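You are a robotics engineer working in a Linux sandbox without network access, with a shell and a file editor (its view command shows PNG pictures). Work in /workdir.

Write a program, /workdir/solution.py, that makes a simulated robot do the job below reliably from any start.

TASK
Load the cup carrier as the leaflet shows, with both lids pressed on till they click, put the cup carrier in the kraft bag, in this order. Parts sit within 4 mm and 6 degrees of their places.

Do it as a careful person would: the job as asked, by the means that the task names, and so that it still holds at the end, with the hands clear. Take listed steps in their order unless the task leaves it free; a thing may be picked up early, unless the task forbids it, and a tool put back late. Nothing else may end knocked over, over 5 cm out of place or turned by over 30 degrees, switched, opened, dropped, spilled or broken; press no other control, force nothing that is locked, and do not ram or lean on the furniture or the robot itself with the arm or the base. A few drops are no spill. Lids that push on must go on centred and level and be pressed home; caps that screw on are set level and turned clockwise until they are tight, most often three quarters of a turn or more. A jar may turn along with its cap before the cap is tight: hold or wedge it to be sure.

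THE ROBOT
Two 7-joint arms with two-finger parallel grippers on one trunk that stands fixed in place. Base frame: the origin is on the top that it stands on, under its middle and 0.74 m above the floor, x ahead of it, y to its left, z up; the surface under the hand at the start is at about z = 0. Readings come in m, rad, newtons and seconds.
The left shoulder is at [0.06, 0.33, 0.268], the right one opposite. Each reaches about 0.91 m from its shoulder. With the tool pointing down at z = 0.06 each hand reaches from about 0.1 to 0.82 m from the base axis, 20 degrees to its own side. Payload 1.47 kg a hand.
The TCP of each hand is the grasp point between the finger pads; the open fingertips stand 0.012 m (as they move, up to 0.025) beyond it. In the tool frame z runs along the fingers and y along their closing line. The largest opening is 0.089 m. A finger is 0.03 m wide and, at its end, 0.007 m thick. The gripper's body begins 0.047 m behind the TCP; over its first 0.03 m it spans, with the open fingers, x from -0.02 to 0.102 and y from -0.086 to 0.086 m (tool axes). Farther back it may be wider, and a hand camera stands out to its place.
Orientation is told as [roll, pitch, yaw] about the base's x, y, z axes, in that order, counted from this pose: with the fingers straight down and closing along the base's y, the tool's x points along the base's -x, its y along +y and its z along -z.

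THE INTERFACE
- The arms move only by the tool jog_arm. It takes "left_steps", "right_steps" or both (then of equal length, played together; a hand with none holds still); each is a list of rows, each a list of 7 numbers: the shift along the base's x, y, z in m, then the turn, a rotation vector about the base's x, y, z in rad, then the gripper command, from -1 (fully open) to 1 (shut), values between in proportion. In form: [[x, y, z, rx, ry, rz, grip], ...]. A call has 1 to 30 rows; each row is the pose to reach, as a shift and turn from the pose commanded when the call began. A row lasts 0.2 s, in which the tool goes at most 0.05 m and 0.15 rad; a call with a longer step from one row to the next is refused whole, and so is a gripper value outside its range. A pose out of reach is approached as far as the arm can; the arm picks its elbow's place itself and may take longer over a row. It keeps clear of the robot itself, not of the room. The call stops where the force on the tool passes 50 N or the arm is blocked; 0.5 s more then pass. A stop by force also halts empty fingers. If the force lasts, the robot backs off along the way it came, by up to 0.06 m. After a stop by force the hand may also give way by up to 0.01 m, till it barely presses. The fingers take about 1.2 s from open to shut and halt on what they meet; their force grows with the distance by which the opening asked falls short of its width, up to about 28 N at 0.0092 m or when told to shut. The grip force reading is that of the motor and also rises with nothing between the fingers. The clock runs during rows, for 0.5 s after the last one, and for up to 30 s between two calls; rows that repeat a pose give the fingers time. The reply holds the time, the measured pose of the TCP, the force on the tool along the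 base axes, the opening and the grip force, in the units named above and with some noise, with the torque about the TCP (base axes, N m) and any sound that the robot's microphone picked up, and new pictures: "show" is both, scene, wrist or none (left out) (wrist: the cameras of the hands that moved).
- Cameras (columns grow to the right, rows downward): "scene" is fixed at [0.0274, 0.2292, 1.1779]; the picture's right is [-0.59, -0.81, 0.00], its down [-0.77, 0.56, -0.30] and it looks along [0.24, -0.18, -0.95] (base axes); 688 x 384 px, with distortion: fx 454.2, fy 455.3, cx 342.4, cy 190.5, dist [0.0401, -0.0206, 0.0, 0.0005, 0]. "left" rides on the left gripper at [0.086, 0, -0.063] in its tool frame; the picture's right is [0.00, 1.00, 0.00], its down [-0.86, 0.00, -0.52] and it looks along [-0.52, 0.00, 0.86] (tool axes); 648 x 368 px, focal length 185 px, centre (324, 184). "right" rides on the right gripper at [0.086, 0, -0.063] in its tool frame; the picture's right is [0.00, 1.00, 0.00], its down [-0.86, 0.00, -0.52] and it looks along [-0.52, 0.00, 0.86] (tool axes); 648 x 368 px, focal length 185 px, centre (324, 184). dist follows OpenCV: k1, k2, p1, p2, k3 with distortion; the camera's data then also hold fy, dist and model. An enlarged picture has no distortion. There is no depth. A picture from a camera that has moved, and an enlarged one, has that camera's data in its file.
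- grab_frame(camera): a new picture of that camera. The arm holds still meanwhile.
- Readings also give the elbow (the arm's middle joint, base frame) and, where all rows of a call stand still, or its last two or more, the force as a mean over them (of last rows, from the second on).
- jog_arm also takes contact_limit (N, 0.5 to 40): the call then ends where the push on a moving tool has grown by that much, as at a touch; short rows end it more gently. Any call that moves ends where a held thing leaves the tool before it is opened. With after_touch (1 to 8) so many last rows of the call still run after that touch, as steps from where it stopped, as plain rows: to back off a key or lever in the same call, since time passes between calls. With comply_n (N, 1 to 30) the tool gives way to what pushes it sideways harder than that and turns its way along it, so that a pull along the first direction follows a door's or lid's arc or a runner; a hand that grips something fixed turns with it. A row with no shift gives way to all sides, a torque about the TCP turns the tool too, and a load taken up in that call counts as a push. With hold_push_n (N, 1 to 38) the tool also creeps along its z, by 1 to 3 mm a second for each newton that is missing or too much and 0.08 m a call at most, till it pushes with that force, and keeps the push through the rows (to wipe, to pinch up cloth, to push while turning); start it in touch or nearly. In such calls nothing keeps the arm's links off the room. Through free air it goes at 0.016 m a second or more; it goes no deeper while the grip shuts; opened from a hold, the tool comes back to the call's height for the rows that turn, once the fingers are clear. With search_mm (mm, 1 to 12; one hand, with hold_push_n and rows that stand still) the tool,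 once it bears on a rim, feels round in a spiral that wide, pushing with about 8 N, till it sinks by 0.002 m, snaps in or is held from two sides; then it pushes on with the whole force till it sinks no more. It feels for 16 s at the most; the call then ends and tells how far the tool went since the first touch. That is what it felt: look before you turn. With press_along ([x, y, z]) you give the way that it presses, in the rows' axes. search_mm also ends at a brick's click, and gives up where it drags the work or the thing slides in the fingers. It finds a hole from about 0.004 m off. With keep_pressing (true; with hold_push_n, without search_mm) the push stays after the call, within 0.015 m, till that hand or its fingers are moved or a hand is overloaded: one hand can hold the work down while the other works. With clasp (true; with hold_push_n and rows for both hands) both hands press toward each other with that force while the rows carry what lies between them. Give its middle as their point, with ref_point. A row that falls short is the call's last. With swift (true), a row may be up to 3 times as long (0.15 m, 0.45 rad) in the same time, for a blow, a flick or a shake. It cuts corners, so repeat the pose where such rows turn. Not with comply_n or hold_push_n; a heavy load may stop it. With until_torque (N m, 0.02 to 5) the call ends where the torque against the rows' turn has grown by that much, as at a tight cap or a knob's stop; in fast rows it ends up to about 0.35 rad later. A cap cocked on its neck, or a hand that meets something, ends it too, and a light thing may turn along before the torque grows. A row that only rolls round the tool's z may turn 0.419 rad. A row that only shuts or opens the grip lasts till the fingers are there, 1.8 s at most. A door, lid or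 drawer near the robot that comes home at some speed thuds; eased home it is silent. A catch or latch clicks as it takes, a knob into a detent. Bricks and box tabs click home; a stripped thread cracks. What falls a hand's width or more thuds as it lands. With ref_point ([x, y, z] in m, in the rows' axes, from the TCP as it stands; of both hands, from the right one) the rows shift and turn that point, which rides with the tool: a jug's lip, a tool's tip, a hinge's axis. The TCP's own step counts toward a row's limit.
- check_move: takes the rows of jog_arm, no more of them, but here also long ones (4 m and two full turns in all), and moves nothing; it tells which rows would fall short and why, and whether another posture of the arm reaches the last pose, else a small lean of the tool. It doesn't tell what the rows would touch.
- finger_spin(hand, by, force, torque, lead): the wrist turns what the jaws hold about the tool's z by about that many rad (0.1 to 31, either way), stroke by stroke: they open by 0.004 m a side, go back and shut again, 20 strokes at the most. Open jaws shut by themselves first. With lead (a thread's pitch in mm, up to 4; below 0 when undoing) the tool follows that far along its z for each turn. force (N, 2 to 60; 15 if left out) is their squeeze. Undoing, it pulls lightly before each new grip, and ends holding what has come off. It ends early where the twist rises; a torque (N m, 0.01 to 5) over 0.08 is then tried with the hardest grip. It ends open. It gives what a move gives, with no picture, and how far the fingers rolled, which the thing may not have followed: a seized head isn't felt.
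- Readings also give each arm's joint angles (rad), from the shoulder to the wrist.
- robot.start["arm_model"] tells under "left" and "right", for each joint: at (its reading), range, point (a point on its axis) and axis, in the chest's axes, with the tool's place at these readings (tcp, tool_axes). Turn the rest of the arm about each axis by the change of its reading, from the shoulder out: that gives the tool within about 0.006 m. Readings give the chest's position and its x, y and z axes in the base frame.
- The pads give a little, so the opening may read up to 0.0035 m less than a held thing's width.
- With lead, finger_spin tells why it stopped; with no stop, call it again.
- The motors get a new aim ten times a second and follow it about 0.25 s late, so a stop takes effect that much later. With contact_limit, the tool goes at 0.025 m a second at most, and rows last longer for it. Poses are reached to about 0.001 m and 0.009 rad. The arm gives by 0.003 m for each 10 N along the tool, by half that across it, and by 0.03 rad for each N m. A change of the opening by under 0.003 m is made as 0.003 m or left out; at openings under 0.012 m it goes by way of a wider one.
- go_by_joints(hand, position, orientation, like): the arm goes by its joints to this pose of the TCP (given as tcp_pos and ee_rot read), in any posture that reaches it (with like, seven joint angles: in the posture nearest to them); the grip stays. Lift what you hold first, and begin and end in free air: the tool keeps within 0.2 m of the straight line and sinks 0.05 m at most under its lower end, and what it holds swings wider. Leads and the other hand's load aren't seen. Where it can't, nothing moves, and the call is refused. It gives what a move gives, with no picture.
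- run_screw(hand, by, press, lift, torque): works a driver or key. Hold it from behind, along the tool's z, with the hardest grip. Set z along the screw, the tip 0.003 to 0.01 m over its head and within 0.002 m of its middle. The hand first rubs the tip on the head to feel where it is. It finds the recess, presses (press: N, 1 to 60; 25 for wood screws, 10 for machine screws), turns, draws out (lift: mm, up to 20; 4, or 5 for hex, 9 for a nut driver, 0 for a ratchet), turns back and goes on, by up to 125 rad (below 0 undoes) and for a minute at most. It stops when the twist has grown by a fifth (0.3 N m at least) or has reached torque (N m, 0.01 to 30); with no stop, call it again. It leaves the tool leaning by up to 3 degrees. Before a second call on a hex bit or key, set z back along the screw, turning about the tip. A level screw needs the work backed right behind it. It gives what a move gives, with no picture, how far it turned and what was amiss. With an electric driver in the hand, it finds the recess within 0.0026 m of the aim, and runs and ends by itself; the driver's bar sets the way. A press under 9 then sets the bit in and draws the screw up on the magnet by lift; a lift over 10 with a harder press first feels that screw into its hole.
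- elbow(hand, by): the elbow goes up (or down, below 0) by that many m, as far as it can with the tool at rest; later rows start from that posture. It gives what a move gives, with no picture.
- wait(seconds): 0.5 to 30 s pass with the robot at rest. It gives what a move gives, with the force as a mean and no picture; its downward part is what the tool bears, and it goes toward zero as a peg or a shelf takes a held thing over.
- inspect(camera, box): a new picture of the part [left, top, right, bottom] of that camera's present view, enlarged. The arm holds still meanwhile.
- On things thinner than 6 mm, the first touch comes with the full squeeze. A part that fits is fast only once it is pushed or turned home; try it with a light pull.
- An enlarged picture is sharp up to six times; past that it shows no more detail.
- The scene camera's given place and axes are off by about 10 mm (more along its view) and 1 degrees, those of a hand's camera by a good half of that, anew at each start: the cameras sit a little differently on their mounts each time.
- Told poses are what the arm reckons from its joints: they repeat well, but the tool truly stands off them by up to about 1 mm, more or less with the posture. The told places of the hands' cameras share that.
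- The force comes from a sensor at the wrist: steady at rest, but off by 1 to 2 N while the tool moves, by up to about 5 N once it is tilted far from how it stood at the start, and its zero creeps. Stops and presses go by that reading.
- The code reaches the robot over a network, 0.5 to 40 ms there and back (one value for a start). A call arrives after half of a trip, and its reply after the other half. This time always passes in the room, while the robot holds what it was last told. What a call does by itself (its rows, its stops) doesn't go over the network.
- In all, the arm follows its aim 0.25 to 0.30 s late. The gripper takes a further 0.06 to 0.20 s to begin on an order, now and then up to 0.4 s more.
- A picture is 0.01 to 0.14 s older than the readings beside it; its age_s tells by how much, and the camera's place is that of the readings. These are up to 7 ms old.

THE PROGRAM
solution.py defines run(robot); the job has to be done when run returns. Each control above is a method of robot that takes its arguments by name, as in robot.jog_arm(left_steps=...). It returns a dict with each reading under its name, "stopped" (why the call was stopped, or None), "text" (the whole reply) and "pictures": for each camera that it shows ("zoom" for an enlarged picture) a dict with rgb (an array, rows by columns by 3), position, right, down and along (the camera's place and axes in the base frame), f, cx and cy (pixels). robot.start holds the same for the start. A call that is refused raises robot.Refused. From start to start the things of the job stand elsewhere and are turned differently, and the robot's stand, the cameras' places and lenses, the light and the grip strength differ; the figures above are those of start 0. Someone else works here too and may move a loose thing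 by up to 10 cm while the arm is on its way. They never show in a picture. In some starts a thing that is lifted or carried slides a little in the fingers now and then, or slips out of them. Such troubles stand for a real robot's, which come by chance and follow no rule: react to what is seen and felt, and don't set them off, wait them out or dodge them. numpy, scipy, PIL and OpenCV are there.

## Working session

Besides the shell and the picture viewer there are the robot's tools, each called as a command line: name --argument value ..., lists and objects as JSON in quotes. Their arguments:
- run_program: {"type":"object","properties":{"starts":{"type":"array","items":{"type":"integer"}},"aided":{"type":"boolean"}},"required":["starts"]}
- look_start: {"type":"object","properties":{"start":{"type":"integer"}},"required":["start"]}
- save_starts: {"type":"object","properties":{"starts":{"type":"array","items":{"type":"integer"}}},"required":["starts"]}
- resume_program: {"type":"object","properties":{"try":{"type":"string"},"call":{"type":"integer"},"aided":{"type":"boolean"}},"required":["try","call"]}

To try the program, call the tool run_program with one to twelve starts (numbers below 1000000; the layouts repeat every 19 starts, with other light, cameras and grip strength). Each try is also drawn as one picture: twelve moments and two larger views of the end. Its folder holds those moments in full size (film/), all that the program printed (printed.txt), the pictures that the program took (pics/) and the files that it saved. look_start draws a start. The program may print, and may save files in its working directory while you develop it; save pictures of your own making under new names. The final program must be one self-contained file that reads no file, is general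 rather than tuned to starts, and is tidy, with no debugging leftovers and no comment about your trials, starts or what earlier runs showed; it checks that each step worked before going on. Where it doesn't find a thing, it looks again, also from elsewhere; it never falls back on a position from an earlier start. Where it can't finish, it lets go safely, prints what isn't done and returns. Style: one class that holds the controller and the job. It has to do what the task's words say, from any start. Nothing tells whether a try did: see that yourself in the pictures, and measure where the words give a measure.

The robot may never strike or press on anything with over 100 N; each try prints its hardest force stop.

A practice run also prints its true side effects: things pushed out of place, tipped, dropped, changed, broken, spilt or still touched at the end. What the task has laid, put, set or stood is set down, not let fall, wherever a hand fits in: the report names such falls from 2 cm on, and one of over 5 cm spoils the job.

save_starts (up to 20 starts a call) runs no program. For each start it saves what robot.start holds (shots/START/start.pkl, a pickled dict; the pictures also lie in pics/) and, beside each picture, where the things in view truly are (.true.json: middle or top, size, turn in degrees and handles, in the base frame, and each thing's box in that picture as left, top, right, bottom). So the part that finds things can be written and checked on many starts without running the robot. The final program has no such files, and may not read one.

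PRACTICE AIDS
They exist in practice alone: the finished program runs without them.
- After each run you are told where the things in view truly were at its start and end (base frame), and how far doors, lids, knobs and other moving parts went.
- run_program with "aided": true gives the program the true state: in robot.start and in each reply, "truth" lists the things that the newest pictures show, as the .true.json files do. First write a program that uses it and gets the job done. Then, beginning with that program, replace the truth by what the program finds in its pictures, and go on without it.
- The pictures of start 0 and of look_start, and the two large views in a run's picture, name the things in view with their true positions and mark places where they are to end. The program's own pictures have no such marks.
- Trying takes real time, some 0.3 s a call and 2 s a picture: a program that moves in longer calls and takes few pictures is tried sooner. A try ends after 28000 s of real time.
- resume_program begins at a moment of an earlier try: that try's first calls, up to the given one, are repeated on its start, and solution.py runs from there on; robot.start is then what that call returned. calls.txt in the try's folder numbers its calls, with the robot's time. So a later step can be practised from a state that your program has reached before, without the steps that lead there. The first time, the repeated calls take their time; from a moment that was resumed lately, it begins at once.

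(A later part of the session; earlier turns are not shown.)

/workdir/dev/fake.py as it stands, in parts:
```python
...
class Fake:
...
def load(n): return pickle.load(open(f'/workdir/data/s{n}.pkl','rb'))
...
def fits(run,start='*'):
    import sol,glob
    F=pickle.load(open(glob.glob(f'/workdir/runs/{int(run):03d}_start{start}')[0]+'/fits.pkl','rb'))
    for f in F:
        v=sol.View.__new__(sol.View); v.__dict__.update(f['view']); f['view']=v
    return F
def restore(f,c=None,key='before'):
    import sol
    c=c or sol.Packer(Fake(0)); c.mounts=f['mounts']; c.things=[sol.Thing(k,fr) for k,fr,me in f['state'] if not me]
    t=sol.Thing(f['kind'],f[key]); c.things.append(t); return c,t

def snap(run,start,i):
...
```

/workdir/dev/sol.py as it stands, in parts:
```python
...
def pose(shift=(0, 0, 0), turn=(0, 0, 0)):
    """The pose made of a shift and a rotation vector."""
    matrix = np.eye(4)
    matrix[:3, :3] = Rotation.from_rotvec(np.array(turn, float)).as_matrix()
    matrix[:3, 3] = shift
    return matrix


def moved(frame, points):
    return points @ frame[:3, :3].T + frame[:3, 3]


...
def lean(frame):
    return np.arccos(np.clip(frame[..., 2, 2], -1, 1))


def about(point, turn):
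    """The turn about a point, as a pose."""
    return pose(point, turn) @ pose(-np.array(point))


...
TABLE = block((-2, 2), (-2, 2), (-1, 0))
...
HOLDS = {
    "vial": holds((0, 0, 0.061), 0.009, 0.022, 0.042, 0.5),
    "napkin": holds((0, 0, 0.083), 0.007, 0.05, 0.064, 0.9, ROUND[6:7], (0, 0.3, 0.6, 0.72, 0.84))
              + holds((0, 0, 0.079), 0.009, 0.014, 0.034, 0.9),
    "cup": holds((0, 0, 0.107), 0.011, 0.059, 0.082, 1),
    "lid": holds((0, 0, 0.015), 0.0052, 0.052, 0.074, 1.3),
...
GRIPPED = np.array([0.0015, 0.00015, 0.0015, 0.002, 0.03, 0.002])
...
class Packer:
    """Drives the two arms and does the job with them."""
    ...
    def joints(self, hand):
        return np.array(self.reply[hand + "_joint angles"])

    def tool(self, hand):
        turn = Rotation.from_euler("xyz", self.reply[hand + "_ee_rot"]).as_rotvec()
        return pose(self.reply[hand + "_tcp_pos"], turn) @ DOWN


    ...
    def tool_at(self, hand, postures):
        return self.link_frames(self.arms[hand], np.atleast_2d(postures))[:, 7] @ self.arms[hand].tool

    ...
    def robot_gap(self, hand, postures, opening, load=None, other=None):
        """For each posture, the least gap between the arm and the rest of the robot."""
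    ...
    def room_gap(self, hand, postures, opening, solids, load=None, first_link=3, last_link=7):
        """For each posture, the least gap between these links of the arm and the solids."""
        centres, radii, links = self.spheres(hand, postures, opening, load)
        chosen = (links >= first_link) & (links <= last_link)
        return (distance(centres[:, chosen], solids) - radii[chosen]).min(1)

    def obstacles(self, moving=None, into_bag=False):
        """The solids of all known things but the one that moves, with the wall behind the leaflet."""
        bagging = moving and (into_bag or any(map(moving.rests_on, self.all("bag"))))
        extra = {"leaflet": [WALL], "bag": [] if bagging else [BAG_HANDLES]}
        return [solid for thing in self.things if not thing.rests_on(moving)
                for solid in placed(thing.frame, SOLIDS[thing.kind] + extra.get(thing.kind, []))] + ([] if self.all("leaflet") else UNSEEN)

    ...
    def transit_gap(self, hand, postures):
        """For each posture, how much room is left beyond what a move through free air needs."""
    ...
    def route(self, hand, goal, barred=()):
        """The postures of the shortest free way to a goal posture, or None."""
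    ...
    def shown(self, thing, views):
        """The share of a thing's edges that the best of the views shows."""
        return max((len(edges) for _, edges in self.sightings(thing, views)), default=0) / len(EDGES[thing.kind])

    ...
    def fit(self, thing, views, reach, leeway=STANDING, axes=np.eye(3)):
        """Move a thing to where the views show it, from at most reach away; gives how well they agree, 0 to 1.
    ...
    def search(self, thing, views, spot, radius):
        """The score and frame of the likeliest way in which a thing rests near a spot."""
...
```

View /workdir/runs/036_start4/film.png

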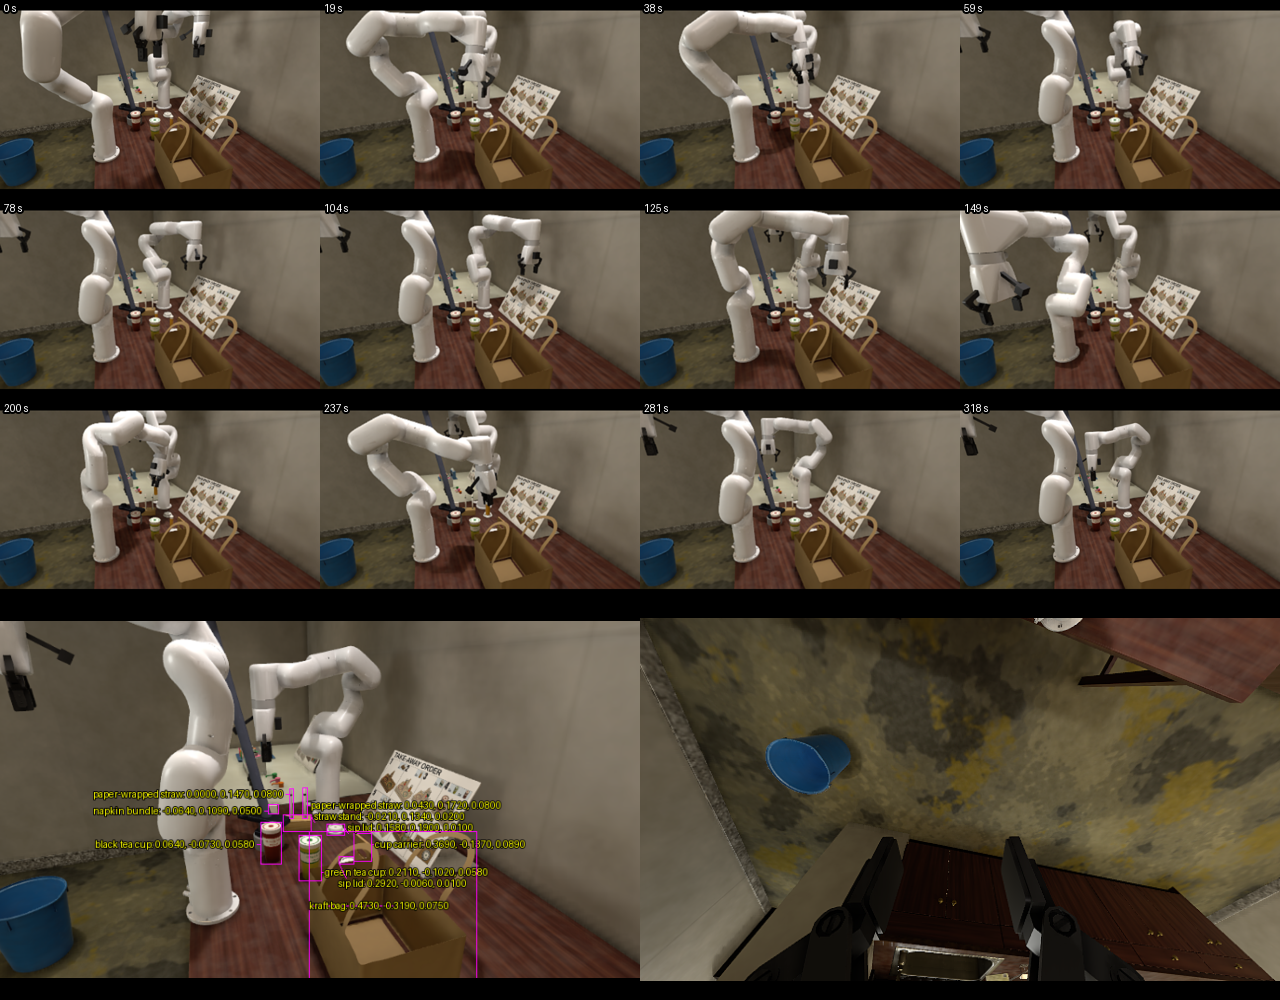

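```bash
cd /workdir && cat dev/fake.py dev/show.py; cat dev/mc.py
```

```text
import pickle,sys,json,numpy as np
sys.path.insert(0,'/workdir/dev')
np.set_printoptions(precision=3,suppress=True,linewidth=200)
class Fake:
    class Refused(Exception): pass
    def __init__(s,n): s.start=pickle.load(open(f'/workdir/shots/{n}/start.pkl','rb'))
def load(n): return pickle.load(open(f'/workdir/data/s{n}.pkl','rb'))
def truths(T):
    import sol
    K={'cup carrier':'carrier','black tea cup':'cup','green tea cup':'cup','syrup vial':'vial','paper-wrapped straw':'straw','napkin bundle':'napkin','sip lid':'lid','kraft bag':'bag','leaflet':'leaflet','straw stand':'stand'}
    out=[]
    for t in T:
        if t['name'] not in K: continue
        k=K[t['name']]
        if k=='bag':
            c=np.array(t['corners']); d=c[2]-c[1]; f=sol.pose((*c.mean(0)[:2],0),sol.Z*np.arctan2(d[1],d[0]))
        else: f=sol.pose((*t['centre'][:2],t['foot_top_z'][0]),sol.Z*np.radians(t['yaw']))
        if not any(o.kind==k and np.linalg.norm(o.frame[:2,3]-f[:2,3])<0.02 for o in out):
            out.append(sol.Thing(k,f,colour={'black':'red','green':'green'}.get(t['name'][:5])))
    return out
def views(D,tags='ab'):
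    import sol
    return [sol.View(e['hand'],e['pic'],e['tool'],sol.OPEN) for e in D['log'] if e['tag'] in tags]
def overlay(c,view,things,box=None,scale=1,gam=0.7,reach=0.002):
    import sol,cv2
    im=(255*(view.rgb[:,:,::-1]/255.)**gam).astype(np.uint8); o=np.zeros(2)
    if box is not None: o=np.array(box[:2]); im=im[box[1]:box[3],box[0]:box[2]]
    im=cv2.resize(im,None,fx=scale,fy=scale,interpolation=cv2.INTER_CUBIC)
    for t in things:
        for v,e in c.sightings(t,[view]):
            e=sol.turned(t.frame,e); px,_=c.project(v,e['point']); m,con,ef=c.match(v,e,reach)
            for p,mm,cc,f in zip(px,m,con,ef):
                ok=cc>0.15 and abs(mm)<max(0.8,0.0008*np.linalg.norm(f))
                cv2.circle(im,tuple(np.rint(((p-o+0.5)*scale-0.5)*16).astype(int)),20,(0,255,0) if ok else (255,0,255),-1,cv2.LINE_AA,4)
    return im
def sheet(ims,n,out='/tmp/o.png'):
    import cv2
    H=max(i.shape[0] for i in ims);W=max(i.shape[1] for i in ims)
    l=[cv2.copyMakeBorder(i,0,H-i.shape[0],0,W-i.shape[1],cv2.BORDER_CONSTANT) for i in ims]
    while len(l)%n: l.append(np.zeros_like(l[0]))
    cv2.imwrite(out,np.vstack([np.hstack(l[i:i+n]) for i in range(0,len(l),n)]))
def fits(run,start='*'):
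    import sol,glob
    F=pickle.load(open(glob.glob(f'/workdir/runs/{int(run):03d}_start{start}')[0]+'/fits.pkl','rb'))
    for f in F:
        v=sol.View.__new__(sol.View); v.__dict__.update(f['view']); f['view']=v
    return F
def restore(f,c=None,key='before'):
    import sol
    c=c or sol.Packer(Fake(0)); c.mounts=f['mounts']; c.things=[sol.Thing(k,fr) for k,fr,me in f['state'] if not me]
    t=sol.Thing(f['kind'],f[key]); c.things.append(t); return c,t

def snap(run,start,i):
    import sol
    from types import SimpleNamespace
    S=pickle.load(open(f'/workdir/runs/{int(run):03d}_start{start}/snaps.pkl','rb'))[i]
    r=Fake(0); r.start=S['start']; c=sol.Packer(r)
    c.things=[sol.Thing(k,p,None,col) for k,p,b,col in S['things']]
    for t,(k,p,b,col) in zip(c.things,S['things']): t.base=None if b is None else c.things[b]
    c.reply,c.mounts,c.opening,c.working=S['reply'],S['mounts'],S['opening'],S['working']
    if S['held'] is not None: c.held=c.things[S['held']]; c.way=SimpleNamespace(**S['way'])
    if S['ground'] is not None: c.ground=sol.Delaunay(S['ground'])
    c.failures,c.hover=S['failures'],S['hover']
    if 'views' in S:
        V=[]
        for d in S['views']:
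            v=sol.View.__new__(sol.View); v.__dict__.update(d); V.append(v)
        S['views']=V
    return c,S
import sys; sys.path.insert(0,'dev')
from fake import *
run,start=sys.argv[1].split(':')
F=fits(run,start); ims=[]
import cv2
for i in map(int,sys.argv[2:]):
    c,t=restore(F[i],key='after'); v=F[i]['view']; im=overlay(c,v,[t],scale=min(1,648/max(v.size))); cv2.putText(im,'#%d %s %.2f f%d'%(i,t.kind,F[i]['q'],v.focal),(4,14),0,0.5,(0,255,255),1); ims.append(im)
sheet(ims,2)
import sys,time,os; sys.path.insert(0,'dev')
from fake import *; from sol import *
KIND=os.environ.get('KIND','cup'); N=int(os.environ.get('N',2)); FULL=os.environ.get('FULL')
def show(p):
    return p.thing.kind[:3]+' %s%.0f/%.0f %.1f/%.1f'%(p.hand[0],np.degrees(lean(p.pick.tool@DOWN)),np.degrees(lean(p.place.tool@DOWN)),p.pick.margin,p.place.margin)
def scene(n,k,j):
    rng=np.random.default_rng([n,k,j])
    c=Packer(Fake(n)); c.things=truths(load(n)['truth'])
    c.ground = Delaunay(np.vstack([moved(thing.frame, SKINS[thing.kind])[:, :2] for thing in c.things if thing.kind != "leaflet"]))
    m=0
    while True:
        x=c.undone()[0]
        if x.kind==KIND:
            if m==k: break
            m+=1
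        s=c.seats(x)[0]; x.base,x.place=s.base,s.place
    o=x.frame[:3,3]*[1,1,0]; x.base=None
    sol=[s for t in c.things if t is not x for s in placed(t.frame,SOLIDS[t.kind])]+[s for arm in c.arms.values() for s in placed(pose(arm.shoulder*[1,1,0]),[post(0.065,0,0.4)])]+[block((-0.15,0.05),(-0.05,0.05),(0,0.3))]
    while True:
        a=rng.uniform(0,2*np.pi); b=rng.uniform(0,2*np.pi); r=rng.uniform(0.02,0.11)
        x.place=pose(o+r*np.array([np.cos(b),np.sin(b),0]),Z*a)@FALLEN[KIND][0][0]
        if distance(moved(x.frame,SKINS[KIND]),sol).min()>0: return c,x
if __name__=='__main__':
  for n in sys.argv[1:]:
    ks=[int(n.split(':')[1])] if ':' in n else range(1 if KIND=='napkin' else 2); n=int(n.split(':')[0])
    for k in ks:
      for j in range(N):
        t=time.time(); c,x=scene(n,k,j); o=[]
        if not FULL:
            P=list(c.picks(x)); p=c.plan(x,c.seats(x),P)
            o.append('%d picks %.2f'%(len(P),max([q[2].margin for q in P],default=0))+(' '+show(p) if p else ' nodirect' if P else ' NOPICK'))
        else:
          for _ in range(6):
            if c.seated(x): break
            p=c.next_move(x)
            if not p:
                p=c.plan_push(x)
                if not p: o.append('NONE'); break
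                o.append('PUSH %s%.0f %.1f %s'%(p.hand[0],np.degrees(lean(p.station.tool@DOWN)),p.station.margin,p.shift[:2])); x.place=pose(p.shift)@x.place; continue
            c.working=p.hand; p.thing.base=p.seat.base; p.thing.frame=p.place.tool@np.linalg.inv(p.way.tool)
            o.append(show(p) if p.seat.base else 'SHIFT %s'%show(p))
        print(n,k,j,' | '.join(o),round(time.time()-t),flush=True)
```

```bash
cd /workdir && cat > /tmp/t1.py <<'E'
import sys,time; sys.path.insert(0,'dev')
from fake import *; from sol import *
for i in (3,5,7,8):
    c,S=snap(36,4,i); h,g=S['hand'],S['goal']; q=c.joints(h)
    print(i,h,'from',q,c.tool(h)[:3,3],'to',g,c.tool_at(h,g)[0,:3,3])
    E=np.array([q,g]); op=c.opening[h]
    print(' gap',c.transit_gap(h,E),'robot',c.robot_gap(h,E,op),'room',c.room_gap(h,E,op,c.obstacles()+[TABLE]))
    t=time.time(); print(' route',c.route(h,g),time.time()-t)
    t=time.time(); c.transit_gap(h,np.linspace(q,g,100)); print(' 100:',time.time()-t)
    t=time.time(); c.transit_gap(h,np.linspace(q,g,5)); print(' 5:',time.time()-t)
    print(c.transit_gap(h,np.linspace(q,g,20)))
E
python3 /tmp/t1.py; python3 dev/show.py 36:13 77 82 86 97
```

```text
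3 right from [ 0.393 -0.726  0.127  2.571  0.201  1.169  2.419] [ 0.309 -0.153  0.268] to [ 1.439  0.592  0.744  1.178 -0.378  2.109  0.018] [-0.067  0.113  0.294]
 gap [0.056 0.009] robot [0.158 0.029] room [0.076 0.122]
 route None 1.3915090560913086
 100: 0.013880252838134766
 5: 0.0032150745391845703
[ 0.056  0.057  0.064  0.079  0.097  0.099  0.1    0.101  0.101  0.077  0.042  0.01  -0.015 -0.029 -0.027 -0.015 -0.024 -0.02  -0.006  0.009]
5 right from [ 0.384 -0.728  0.126  2.498  0.195  1.243  2.424] [ 0.309 -0.153  0.294] to [ 1.48   0.572  0.671  1.181 -0.348  2.098 -0.007] [-0.067  0.113  0.294]
 gap [0.081 0.012] robot [0.167 0.032] room [0.101 0.122]
 route None 1.400390625
 100: 0.014599800109863281
 5: 0.0034444332122802734
[ 0.081  0.081  0.087  0.099  0.117  0.121  0.121  0.121  0.119  0.083  0.047  0.014 -0.015 -0.034 -0.036 -0.02  -0.024 -0.022 -0.007  0.012]
7 left from [ 1.845 -0.812  0.168  2.527  0.124  1.419 -0.663] [-0.065  0.109  0.285] to [-2.8   -0.266  0.     1.513  0.     1.894 -0.663] [-0.27   0.447  0.5  ]
 gap [0.007 0.133] robot [0.027 0.153] room [0.027 0.17 ]
 route None 3.338977813720703
 100: 0.014631271362304688
 5: 0.0035545825958251953
[ 0.007 -0.055  0.02   0.076  0.108  0.141  0.097  0.041 -0.026 -0.08  -0.137 -0.177 -0.192 -0.18  -0.141 -0.078  0.005  0.104  0.135  0.133]
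8 left from [ 1.845 -0.812  0.168  2.527  0.124  1.419 -0.663] [-0.065  0.109  0.285] to [-2.8   -0.266  0.     1.513  0.     1.894 -0.663] [-0.27   0.447  0.5  ]
 gap [0.007 0.133] robot [0.027 0.153] room [0.027 0.17 ]
 route None 3.1027257442474365
 100: 0.014558553695678711
 5: 0.0033981800079345703
[ 0.007 -0.055  0.02   0.076  0.108  0.141  0.097  0.041 -0.026 -0.08  -0.137 -0.177 -0.192 -0.18  -0.141 -0.078  0.005  0.104  0.135  0.133]
```

View /tmp/o.png

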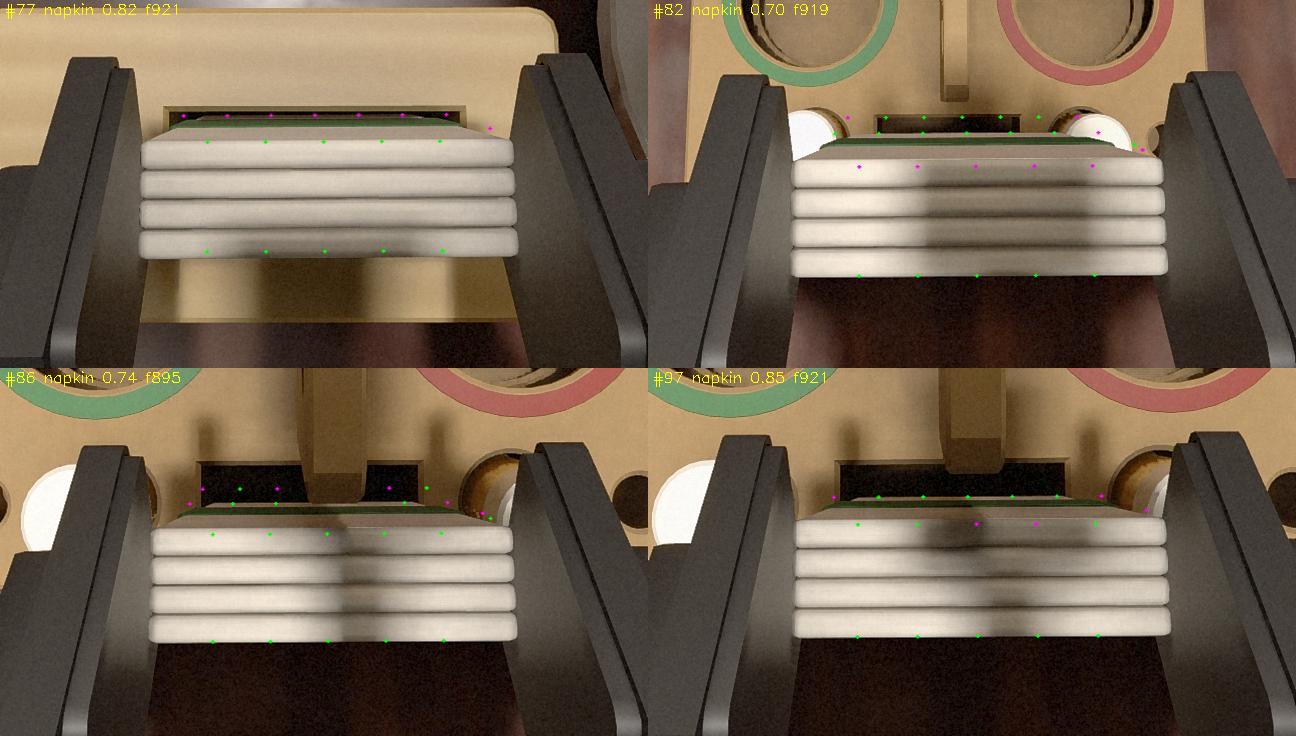

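```bash
cd /workdir && cat > /tmp/t2.py <<'E'
import glob,re,numpy as np,collections
n=collections.Counter()
for f in sorted(glob.glob('runs/03[2-9]*/trace.txt')):
    first=False
    for l in open(f):
        if ' TAKE ' in l: first=True; take=l.split('TAKE')[1].split('margins')[0]
        m=re.search(r'HELD (\w+) q (\S+) d \[(.*?)\] \[(.*?)\] err \[(.*?)\] tilt (\S+)/(\S+)',l)
        if not m: continue
        k=m[1]; d,r,e=[np.array(m[i].split(),float) for i in (3,4,5)]; n[k]+=1
        t=float(m[6]); T=float(m[7]) if m[7]!='None' else t
        if T>120 and t<60: T=180-T
        big=np.linalg.norm(d)>3 or abs(r[1])>2.5
        bad=np.linalg.norm(e)>3.2 or abs(t-T)>2.5
        if big or bad: print(f[5:16],take,'FIRST' if first else '     ','BAD' if bad else '   ',l.strip()[11:])
        first=False
print(n)
E
python3 /tmp/t2.py
```

```text
032_start2/  carrier left lean 0              fit#5 HELD carrier q 0.60 d [-0.9 -0.   3.5] [ 0.  -0.1  0. ] err [-0.3  0.   1.1] tilt 0.2/0
033_start10  napkin left lean 34  FIRST BAD   fit#42 HELD napkin q 0.84 d [-1.1 -0.1 -0.2] [-0.  8.  0.] err [-0.6 -2.4  0.4] tilt 7.9/0
033_start10  napkin left lean 34              fit#48 HELD napkin q 0.75 d [ 4.7 -0.  -0.7] [ 0.  -9.8 -0. ] err [-0.7  0.8 -0.1] tilt 1.4/0
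033_start10  lid left lean 0              fit#108 HELD lid q 0.62 d [-0.2 -0.1  3. ] [0.  0.5 0. ] err [0.1 0.5 1.6] tilt 1.3/1
033_start17  napkin left lean 34        BAD   fit#59 HELD napkin q 0.64 d [-1.3 -0.   0.4] [ 0.  -7.3 -0. ] err [ 0.6  6.  -2. ] tilt 7.1/0
033_start17  napkin left lean 34              fit#65 HELD napkin q 0.77 d [ 0.1 -0.   0.2] [-0.   7.7  0. ] err [ 0.1 -0.3 -2.5] tilt 7.5/7
033_start17  carrier right lean 9              fit#96 HELD carrier q 0.74 d [ 1.6  0.1 -1.7] [-0.1 10.6  0.2] err [-0.7 -1.6  1.8] tilt 10.6/11
033_start17  straw right lean 0        BAD   fit#200 HELD straw q 0.86 d [ 2.5  0.1 -2.3] [ 0.  -5.2  0. ] err [-3.8 -1.   3. ] tilt 5.1/0
033_start6/  carrier left lean 0              fit#34 HELD carrier q 0.84 d [-1.4 -0.1  4.6] [0.  2.5 0.1] err [ 0.3  0.6 -0.3] tilt 2.4/2
033_start8/  straw left lean 0  FIRST       fit#155 HELD straw q 0.71 d [-2.3 -0.1  1.8] [0.  3.3 0. ] err [ 1.2 -0.7 -1.4] tilt 2.4/0
033_start8/  carrier right lean 0              fit#183 HELD carrier q 0.72 d [ 3.6 -0.2  0.7] [-0.  -1.1  0.1] err [1.8 0.2 1. ] tilt 1.0/1
034_start19  straw left lean 0  FIRST BAD   fit#149 HELD straw q 0.59 d [-1.3 -0.   0.4] [-0.   2.5  0. ] err [ 0.4  1.6 -1.8] tilt 3.5/0
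034_start19  straw left lean 0              fit#152 HELD straw q 0.90 d [ 2.9  0.1 -1.7] [-0.  -3.4 -0. ] err [-0.6 -0.5 -0.3] tilt 0.4/0
034_start19  straw left lean 0              fit#164 HELD straw q 0.91 d [ 2.3  0.4 -1.9] [-0.1 -1.  -0. ] err [ 0.2 -0.1 -0. ] tilt 0.4/0
034_start20  straw left lean 0  FIRST BAD   fit#155 HELD straw q 0.66 d [-1.5 -0.   1.4] [-0.  -0.9  0. ] err [-2.8 -2.1 -2. ] tilt 0.6/0
034_start26  straw left lean 0  FIRST BAD   fit#152 HELD straw q 0.57 d [-2.3 -0.1  2.2] [ 0.1  3.  -0. ] err [ 1.1 -0.6 -1.7] tilt 2.8/0
034_start26  straw left lean 0        BAD   fit#156 HELD straw q 0.56 d [-1.6  0.3  2. ] [ 0.1 -2.  -0. ] err [-2.9 -0.2 -4.3] tilt 1.3/0
034_start26  straw left lean 0        BAD   fit#173 HELD straw q 0.89 d [ 0.9  0.2 -1.7] [ 0.  -0.5 -0. ] err [0.2 1.5 2.9] tilt 0.5/0
034_start28  straw right lean 0  FIRST BAD   fit#144 HELD straw q 0.58 d [-2.2  0.2  1.9] [ 0.   3.4 -0. ] err [ 1.6  1.5 -1.8] tilt 3.6/0
034_start28  straw right lean 0        BAD   fit#147 HELD straw q 0.64 d [-0.7  0.1  1. ] [ 0. -3. -0.] err [-1.  -1.7 -2.8] tilt 0.8/0
034_start28  carrier right lean 0              fit#159 HELD carrier q 0.64 d [3.2 0.1 1.9] [ 0.1 -1.5  0. ] err [ 1.2 -0.3  0.8] tilt 1.4/0
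034_start30  carrier left lean 0              fit#186 HELD carrier q 0.63 d [ 0.5 -0.1  7.1] [0.  0.3 0. ] err [-0.3 -0.2  1.7] tilt 0.2/0
034_start33  lid right lean 9              fit#127 HELD lid q 0.64 d [0.2 0.2 1.4] [-0.  -4.2 -0. ] err [-0.8  0.1  1.6] tilt 4.2/6
034_start34  straw left lean 0        BAD   fit#193 HELD straw q 0.81 d [-1.8 -0.1  2. ] [-0.   0.3  0. ] err [-0.9  1.7 -2.6] tilt 0.4/0
036_start13  napkin left lean 41  FIRST BAD   fit#77 HELD napkin q 0.82 d [-5.2 -0.   5.7] [-0.   4.2  0. ] err [ 0.1 -1.7 -8. ] tilt 4.1/0
036_start13  napkin left lean 41        BAD   fit#82 HELD napkin q 0.70 d [-0.3 -0.  -0.8] [ 0.   1.4 -0. ] err [ 0.1 -2.1 -8.4] tilt 5.4/0
036_start13  napkin left lean 41        BAD   fit#86 HELD napkin q 0.74 d [ 0.5  0.  -0.5] [ 0.  -0.5 -0. ] err [ 0.7 -0.9 -7.2] tilt 0.2/5
036_start13  napkin left lean 41        BAD   fit#93 HELD napkin q 0.91 d [ 0.7 -0.  -0.7] [-0.  -1.4  0. ] err [ 0.1 -0.3 -6.8] tilt 1.7/6
036_start13  napkin left lean 41        BAD   fit#97 HELD napkin q 0.85 d [ 0.4 -0.  -0.1] [0.  0.3 0. ] err [-0.4 -0.1 -6.8] tilt 0.8/4
036_start13  carrier right lean 0  FIRST       fit#213 HELD carrier q 0.70 d [ 3.2 -0.2 -0.5] [ 0.  -1.6 -0. ] err [ 0.7  1.9 -0.4] tilt 1.6/0
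036_start13  carrier right lean 0              fit#215 HELD carrier q 0.65 d [-3.1  0.2  0.7] [ 0.   1.1 -0. ] err [-0.2 -0.1 -0.2] tilt 0.9/1
036_start23  napkin right lean 34  FIRST BAD   fit#73 HELD napkin q 0.80 d [ 0.4  0.1 -1.7] [-0.   2.7  0. ] err [-1.7  2.4  1. ] tilt 2.8/0
036_start23  napkin right lean 34              fit#77 HELD napkin q 0.88 d [ 0.9  0.2 -0.1] [-0.  -3.9  0. ] err [-0.8  1.2  0.3] tilt 1.3/0
036_start23  carrier right lean 0              fit#224 HELD carrier q 0.67 d [ 3.  -0.1  0. ] [-0.  -1.3  0.1] err [0.6 0.4 0.4] tilt 0.9/0
036_start24  napkin left lean 34  FIRST BAD   fit#55 HELD napkin q 0.68 d [-0.1 -0.1 -1.3] [-0.   3.3  0. ] err [-0.  -2.8  0.9] tilt 2.9/0
036_start24  napkin left lean 34              fit#58 HELD napkin q 0.87 d [ 1.7  0.2 -0.6] [-0.  -3.9  0. ] err [-0.1  0.7  0.6] tilt 1.0/0
036_start24  straw left lean 0  FIRST BAD   fit#151 HELD straw q 0.68 d [-1.9  0.1  1.8] [ 0.1  2.7 -0. ] err [ 2.   0.2 -1.9] tilt 3.0/0
036_start24  carrier right lean 0              fit#184 HELD carrier q 0.67 d [-1.4 -0.3  4.1] [-0.1  0.3  0. ] err [ 1.3 -0.3  1.1] tilt 0.7/1
036_start32  napkin left lean 41  FIRST BAD   fit#75 HELD napkin q 0.75 d [-2.6 -0.   2.5] [ 0.   0.7 -0. ] err [-0.5  0.6 -4.4] tilt 0.5/0
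036_start32  napkin left lean 41        BAD   fit#84 HELD napkin q 0.84 d [-2.2  0.   1.8] [ 0.   4.5 -0. ] err [-0.3 -2.  -5.4] tilt 4.7/1
036_start6/  carrier right lean 0              fit#65 HELD carrier q 0.73 d [-4.1 -0.1  6.6] [0.1 5.4 0. ] err [-1.6  1.4  0.1] tilt 5.7/5
036_start6/  cup left lean 0              fit#139 HELD cup q 0.81 d [ 1.3 -0.2  3.7] [-0.  -0.3  0. ] err [0.  1.3 0.9] tilt 0.3/0
Counter({'vial': 139, 'straw': 125, 'lid': 123, 'cup': 122, 'carrier': 96, 'napkin': 70})
```

```bash
cd /workdir && cat > /tmp/t3.py <<'E'
import sys,glob,re; sys.path.insert(0,'dev')
from fake import *; from sol import *
NAMES = {'cup carrier': 'carrier', 'black tea cup': 'cup', 'green tea cup': 'cup', 'syrup vial': 'vial', 'paper-wrapped straw': 'straw','napkin bundle': 'napkin', 'sip lid': 'lid'}
MID = dict(carrier=0.0885, cup=0.0575, vial=0.035, straw=0.075, napkin=0.045, lid=0.01)
out=[]; c=Packer(Fake(0))
for d in sorted(glob.glob('runs/03[346]_*')):
    run,start=int(d[5:8]),d.split('start')[1]
    first=set(); flag=False
    for l in open(d+'/trace.txt'):
        if ' TAKE ' in l: flag=True
        m=re.search(r'fit#(\d+) HELD',l)
        if m:
            if flag: first.add(int(m[1]))
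            flag=False
    for i,f in enumerate(fits(run,start)):
        if 'gripped' not in f: continue
        c,t=restore(f,c); v=f['view']; k=t.kind; before=t.frame
        c.held=t; c.way=SimpleNamespace(tool=np.linalg.inv(before)@v.tool,gripped=f['gripped'],width=HOLDS[k][0].width)
        T=[x for x in f['truth'] if NAMES.get(x['name'])==k]
        if not T: continue
        x=min(T,key=lambda x:np.linalg.norm(moved(before,Z*MID[k])-x['centre']))
        def err(fr):
            tt=x.get('tilt') or 0; e=np.degrees(lean(fr)); 
            if tt>120 and e<60: tt=180-tt
            return np.linalg.norm(moved(fr,Z*MID[k])-x['centre'])*1e3, abs(e-tt)
        pinch,axes=moved(before,HOLDS[k][0].point),v.tool[:3,:3]; R=[]
        for slide,turn in product((0, 0.004, 0.008, 0.012), (0, -0.06, 0.06, -0.14, 0.14, -0.25, 0.25)):
            t.frame=pose(-Z * slide) @ about(pinch, axes[:, 1] * turn) @ before
            sh=c.shown(t,[v]); q=c.fit(t,[v],0.003,GRIPPED,axes); R.append((slide,turn,sh,q,*err(t.frame)))
        out.append(dict(d=d,i=i,kind=k,first=i in first,e0=err(before),R=np.array(R)))
pickle.dump(out,open('/tmp/held.pkl','wb'))
E
time python3 /tmp/t3.py
cat > /tmp/t4.py <<'E'
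import pickle,numpy as np
O=pickle.load(open('/tmp/held.pkl','rb'))
bad=lambda e:e[0]>3.2 or e[1]>2.2
for o in O:
    R=o['R']; h=3*R[:,0]+0.15*abs(R[:,1])+0.02*(np.arange(len(R))>0); b=np.argmax(R[:,2]**.5*(R[:,3]-h))
    if bad(o['e0']) or bad(R[0,4:]) or bad(R[b,4:]):
        print(o['d'][5:],o['i'],o['kind'],'FIRST' if o['first'] else '','before %.1f %.1f'%o['e0'],'| plain sh %.2f q %.2f e %.1f %.1f'%tuple(R[0,2:]),'| best %.3f %.2f sh %.2f q %.2f e %.1f %.1f'%tuple(R[b]))
E
python3 /tmp/t4.py
```

```text
033_start10 42 napkin FIRST before 2.4 0.1 | plain sh 0.21 q 0.63 e 2.6 0.9 | best 0.004 -0.06 sh 0.23 q 0.67 e 3.8 3.1
033_start10 48 napkin  before 4.0 8.4 | plain sh 0.30 q 0.34 e 4.4 7.9 | best 0.000 -0.14 sh 0.39 q 0.75 e 1.2 1.6
033_start10 108 lid  before 4.6 0.1 | plain sh 0.80 q 0.61 e 1.7 0.3 | best 0.000 0.00 sh 0.80 q 0.61 e 1.7 0.3
033_start13 76 napkin FIRST before 1.3 0.2 | plain sh 0.10 q 0.80 e 1.6 0.1 | best 0.008 0.14 sh 0.20 q 0.73 e 8.5 4.0
033_start13 86 napkin  before 2.4 0.2 | plain sh 0.10 q 0.90 e 2.6 0.2 | best 0.008 0.14 sh 0.26 q 0.75 e 9.0 5.2
033_start17 65 napkin  before 5.7 6.8 | plain sh 0.15 q 0.53 e 6.2 6.5 | best 0.000 0.14 sh 0.32 q 0.77 e 1.9 0.4
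033_start17 96 carrier  before 14.5 11.0 | plain sh 0.80 q 0.12 e 15.1 9.8 | best 0.004 0.14 sh 0.75 q 0.43 e 3.3 0.6
033_start6 34 carrier  before 5.4 1.7 | plain sh 0.86 q 0.84 e 0.7 0.4 | best 0.000 0.00 sh 0.86 q 0.84 e 0.7 0.4
033_start8 61 napkin FIRST before 1.9 1.2 | plain sh 0.11 q 0.85 e 0.7 1.4 | best 0.000 -0.14 sh 0.21 q 0.72 e 4.3 6.9
033_start8 70 napkin  before 0.7 0.8 | plain sh 0.30 q 0.98 e 3.6 0.3 | best 0.000 0.00 sh 0.30 q 0.98 e 3.6 0.3
033_start8 158 straw  before 2.6 2.4 | plain sh 0.66 q 0.88 e 0.7 0.1 | best 0.000 0.00 sh 0.66 q 0.88 e 0.7 0.1
034_start19 149 straw FIRST before 1.7 1.0 | plain sh 0.39 q 0.57 e 1.6 1.3 | best 0.000 0.06 sh 0.41 q 0.60 e 2.5 3.5
034_start19 152 straw  before 2.6 3.8 | plain sh 0.66 q 0.90 e 0.8 0.4 | best 0.000 0.00 sh 0.66 q 0.90 e 0.8 0.4
034_start20 59 napkin FIRST before 1.8 0.6 | plain sh 0.21 q 0.80 e 1.7 2.5 | best 0.004 0.00 sh 0.23 q 0.82 e 1.9 2.4
034_start20 65 napkin  before 1.7 2.5 | plain sh 0.40 q 0.84 e 1.1 1.5 | best 0.000 0.00 sh 0.40 q 0.84 e 1.1 1.5
034_start20 155 straw FIRST before 1.2 0.3 | plain sh 0.41 q 0.64 e 1.9 0.3 | best 0.004 -0.06 sh 0.41 q 0.69 e 4.0 0.6
034_start20 159 straw  before 3.4 0.9 | plain sh 0.66 q 0.67 e 1.6 0.4 | best 0.000 0.00 sh 0.66 q 0.67 e 1.6 0.4
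034_start22 37 vial  before 2.3 2.3 | plain sh 0.68 q 0.62 e 2.3 1.9 | best 0.000 0.00 sh 0.68 q 0.62 e 2.3 1.9
034_start22 73 napkin  before 0.8 2.3 | plain sh 0.40 q 0.86 e 1.9 1.3 | best 0.000 0.00 sh 0.40 q 0.86 e 1.9 1.3
034_start26 152 straw FIRST before 0.5 0.2 | plain sh 0.41 q 0.54 e 0.5 0.8 | best 0.004 0.06 sh 0.41 q 0.59 e 2.1 2.8
034_start26 156 straw  before 2.4 3.3 | plain sh 0.67 q 0.42 e 1.6 2.3 | best 0.004 -0.06 sh 0.69 q 0.55 e 5.2 1.3
034_start26 159 straw  before 5.0 0.7 | plain sh 0.67 q 0.82 e 2.7 0.6 | best 0.000 0.00 sh 0.67 q 0.82 e 2.7 0.6
034_start26 173 straw  before 1.6 0.0 | plain sh 0.57 q 0.89 e 3.2 0.5 | best 0.000 0.00 sh 0.57 q 0.89 e 3.2 0.5
034_start28 144 straw FIRST before 0.7 0.3 | plain sh 0.41 q 0.57 e 1.5 0.9 | best 0.004 0.06 sh 0.43 q 0.60 e 2.8 3.6
034_start28 147 straw  before 2.8 3.8 | plain sh 0.67 q 0.49 e 3.2 4.5 | best 0.004 -0.06 sh 0.69 q 0.65 e 3.4 0.8
034_start28 149 straw  before 4.1 0.9 | plain sh 0.67 q 0.85 e 1.7 0.6 | best 0.000 0.00 sh 0.67 q 0.85 e 1.7 0.6
034_start30 55 napkin  before 3.5 0.9 | plain sh 0.40 q 0.88 e 1.3 0.3 | best 0.000 0.00 sh 0.40 q 0.88 e 1.3 0.3
034_start30 186 carrier  before 8.9 0.2 | plain sh 0.26 q 0.54 e 3.2 1.2 | best 0.004 0.00 sh 0.31 q 0.59 e 1.6 0.2
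034_start33 94 cup  before 3.8 0.4 | plain sh 0.77 q 0.78 e 1.8 0.3 | best 0.000 0.00 sh 0.77 q 0.78 e 1.8 0.3
034_start33 127 lid  before 3.1 6.0 | plain sh 0.84 q 0.64 e 1.8 1.8 | best 0.000 0.00 sh 0.84 q 0.64 e 1.8 1.8
034_start34 130 cup  before 4.3 0.8 | plain sh 0.77 q 0.75 e 2.1 0.4 | best 0.000 0.00 sh 0.77 q 0.75 e 2.1 0.4
034_start34 193 straw  before 0.9 0.2 | plain sh 0.53 q 0.81 e 0.5 0.3 | best 0.004 -0.06 sh 0.64 q 0.79 e 3.2 0.4
036_start13 77 napkin FIRST before 1.2 0.1 | plain sh 0.10 q 0.82 e 1.4 0.1 | best 0.008 0.14 sh 0.21 q 0.74 e 8.2 4.1
036_start13 82 napkin  before 9.1 4.0 | plain sh 0.18 q 0.80 e 8.6 5.4 | best 0.000 0.00 sh 0.18 q 0.80 e 8.6 5.4
036_start13 86 napkin  before 8.1 4.7 | plain sh 0.21 q 0.77 e 7.3 4.8 | best 0.000 0.00 sh 0.21 q 0.77 e 7.3 4.8
036_start13 93 napkin  before 7.9 5.7 | plain sh 0.24 q 0.70 e 7.4 4.8 | best 0.000 0.06 sh 0.30 q 0.66 e 6.8 4.3
036_start13 97 napkin  before 7.1 3.5 | plain sh 0.17 q 0.85 e 6.8 3.2 | best 0.000 0.00 sh 0.17 q 0.85 e 6.8 3.2
036_start13 192 straw  before 1.9 2.3 | plain sh 0.68 q 0.85 e 0.7 0.6 | best 0.000 0.00 sh 0.68 q 0.85 e 0.7 0.6
036_start23 73 napkin FIRST before 0.5 0.1 | plain sh 0.21 q 0.69 e 1.7 0.3 | best 0.004 0.06 sh 0.21 q 0.78 e 3.1 2.8
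036_start23 77 napkin  before 3.2 2.6 | plain sh 0.35 q 0.86 e 2.5 1.5 | best 0.004 0.00 sh 0.42 q 0.88 e 1.4 1.3
036_start24 55 napkin FIRST before 0.3 0.5 | plain sh 0.21 q 0.63 e 0.9 0.4 | best 0.000 0.06 sh 0.21 q 0.73 e 2.9 2.9
036_start24 58 napkin  before 2.0 2.9 | plain sh 0.40 q 0.86 e 0.9 1.0 | best 0.000 0.00 sh 0.40 q 0.86 e 0.9 1.0
036_start24 151 straw FIRST before 0.9 0.3 | plain sh 0.38 q 0.66 e 1.4 0.8 | best 0.004 0.06 sh 0.39 q 0.69 e 2.7 3.0
036_start24 184 carrier  before 5.6 0.1 | plain sh 0.32 q 0.67 e 1.7 0.3 | best 0.000 0.00 sh 0.32 q 0.67 e 1.7 0.3
036_start32 75 napkin FIRST before 1.3 0.3 | plain sh 0.10 q 0.74 e 1.5 0.2 | best 0.004 0.06 sh 0.18 q 0.79 e 4.5 0.5
036_start32 80 napkin  before 3.9 0.2 | plain sh 0.10 q 0.87 e 2.9 0.2 | best 0.000 0.06 sh 0.24 q 0.90 e 2.8 0.3
036_start32 84 napkin  before 2.8 0.8 | plain sh 0.10 q 0.85 e 2.3 0.7 | best 0.004 0.06 sh 0.21 q 0.87 e 5.8 3.7
036_start6 49 vial  before 2.8 0.9 | plain sh 0.65 q 0.62 e 1.6 3.5 | best 0.004 0.00 sh 0.67 q 0.81 e 1.4 1.5
036_start6 65 carrier  before 9.4 4.7 | plain sh 0.85 q 0.15 e 6.7 4.2 | best 0.000 0.06 sh 0.89 q 0.73 e 2.1 0.7
036_start6 139 cup  before 4.7 0.6 | plain sh 0.77 q 0.80 e 1.6 0.3 | best 0.000 0.00 sh 0.77 q 0.80 e 1.6 0.3
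real	1m53.692s
user	1m51.964s
sys	0m1.224s
```

```bash
cd /workdir && cat > /tmp/t4.py <<'E'
import pickle,numpy as np
O=pickle.load(open('/tmp/held.pkl','rb'))
bad=lambda e:e[0]>3.2 or e[1]>2.2
for pw in (0,0.25,0.5):
  for h0 in (0.02,0.06,0.1,0.14):
    for gate in (1,0.7,0.6):
      n=[0,0]
      for o in O:
        R=o['R']; h=3*R[:,0]+0.15*abs(R[:,1])+h0*(np.arange(len(R))>0); b=np.argmax(R[:,2]**pw*(R[:,3]-h))
        if R[0,3]>gate: b=0
        n[o['first']]+=bad(R[b,4:])
      print(pw,h0,gate,n,end=' | ')
    print()
E
python3 /tmp/t4.py
```

```text
0 0.02 1 [np.int64(10), np.int64(11)] | 0 0.02 0.7 [np.int64(8), np.int64(9)] | 0 0.02 0.6 [np.int64(9), np.int64(3)] | 
0 0.06 1 [np.int64(8), np.int64(7)] | 0 0.06 0.7 [np.int64(8), np.int64(6)] | 0 0.06 0.6 [np.int64(9), np.int64(2)] | 
0 0.1 1 [np.int64(8), np.int64(6)] | 0 0.1 0.7 [np.int64(8), np.int64(6)] | 0 0.1 0.6 [np.int64(9), np.int64(2)] | 
0 0.14 1 [np.int64(9), np.int64(5)] | 0 0.14 0.7 [np.int64(9), np.int64(5)] | 0 0.14 0.6 [np.int64(10), np.int64(2)] | 
0.25 0.02 1 [np.int64(9), np.int64(11)] | 0.25 0.02 0.7 [np.int64(8), np.int64(10)] | 0.25 0.02 0.6 [np.int64(9), np.int64(5)] | 
0.25 0.06 1 [np.int64(9), np.int64(7)] | 0.25 0.06 0.7 [np.int64(8), np.int64(6)] | 0.25 0.06 0.6 [np.int64(9), np.int64(2)] | 
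0.25 0.1 1 [np.int64(9), np.int64(5)] | 0.25 0.1 0.7 [np.int64(8), np.int64(4)] | 0.25 0.1 0.6 [np.int64(9), np.int64(2)] | 
0.25 0.14 1 [np.int64(9), np.int64(3)] | 0.25 0.14 0.7 [np.int64(9), np.int64(3)] | 0.25 0.14 0.6 [np.int64(10), np.int64(2)] | 
0.5 0.02 1 [np.int64(12), np.int64(13)] | 0.5 0.02 0.7 [np.int64(9), np.int64(9)] | 0.5 0.02 0.6 [np.int64(10), np.int64(4)] | 
0.5 0.06 1 [np.int64(11), np.int64(7)] | 0.5 0.06 0.7 [np.int64(9), np.int64(3)] | 0.5 0.06 0.6 [np.int64(10), np.int64(1)] | 
0.5 0.1 1 [np.int64(11), np.int64(4)] | 0.5 0.1 0.7 [np.int64(9), np.int64(1)] | 0.5 0.1 0.6 [np.int64(10), np.int64(1)] | 
0.5 0.14 1 [np.int64(11), np.int64(2)] | 0.5 0.14 0.7 [np.int64(9), np.int64(1)] | 0.5 0.14 0.6 [np.int64(10), np.int64(1)] | 
```

```bash
cd /workdir && sed -n 429,448p runs/036_start24/calls.txt | cut -c1-260; cat dev/ed.py; cat > /tmp/t1.py <<'E'
import sys,time; sys.path.insert(0,'dev')
from fake import *; from sol import *
c,S=snap(36,24,12); h,g=S['hand'],S['goal']; q=c.joints(h)
print(h,'from',q,c.tool(h)[:3,3],'to',g,c.tool_at(h,g)[0,:3,3], c.arms[h].low, c.arms[h].high)
print(c.route(h,g))
c,S=snap(36,24,11); q=c.joints(h); print(q, c.route(h,g))
E
python3 /tmp/t1.py
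```

```text
429 483.5 s jog_arm
430 485.6 s jog_arm
431 488.9 s go_by_joints
432 489.8 s go_by_joints
433 490.6 s go_by_joints
434 491.5 s go_by_joints
435 492.3 s go_by_joints
436 493.2 s go_by_joints
437 494.0 s go_by_joints
438 494.9 s go_by_joints
439 495.7 s go_by_joints
440 496.6 s go_by_joints
441 497.4 s go_by_joints
442 498.3 s go_by_joints
443 499.1 s go_by_joints
444 500.0 s go_by_joints
445 500.8 s go_by_joints
446 503.5 s go_by_joints
447 504.5 s wait
448 504.5 s grab_frame
import glob
def rep(old,new,count=1):
    hits=[f for f in sorted(glob.glob('/workdir/src/*.py')) if old in open(f).read()]
    assert len(hits)==1,(hits,old)
    s=open(hits[0]).read(); assert count==0 or s.count(old)==count,(s.count(old),old)
    open(hits[0],'w').write(s.replace(old,new))
left from [ 0.408 -0.497 -0.003  1.861 -0.005  1.78   0.836] [0.337 0.213 0.45 ] to [ 0.742 -0.769  0.554  2.879 -2.377  0.612 -0.263] [ 0.262 -0.031  0.314] [-3.054 -2.025 -3.054 -0.052 -3.054 -1.658 -3.054] [3.054 2.059 3.054 3.159 3.054 3.107 3.054]
[[ 0.742 -0.769  0.554  2.879 -2.377  0.612 -0.263]]
[0.195 0.166 0.154 2.185 1.667 1.463 0.785] [[ 0.4   -0.502  0.     1.865  0.     1.779  0.785]
 [ 0.742 -0.769  0.554  2.879 -2.377  0.612 -0.263]]
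```

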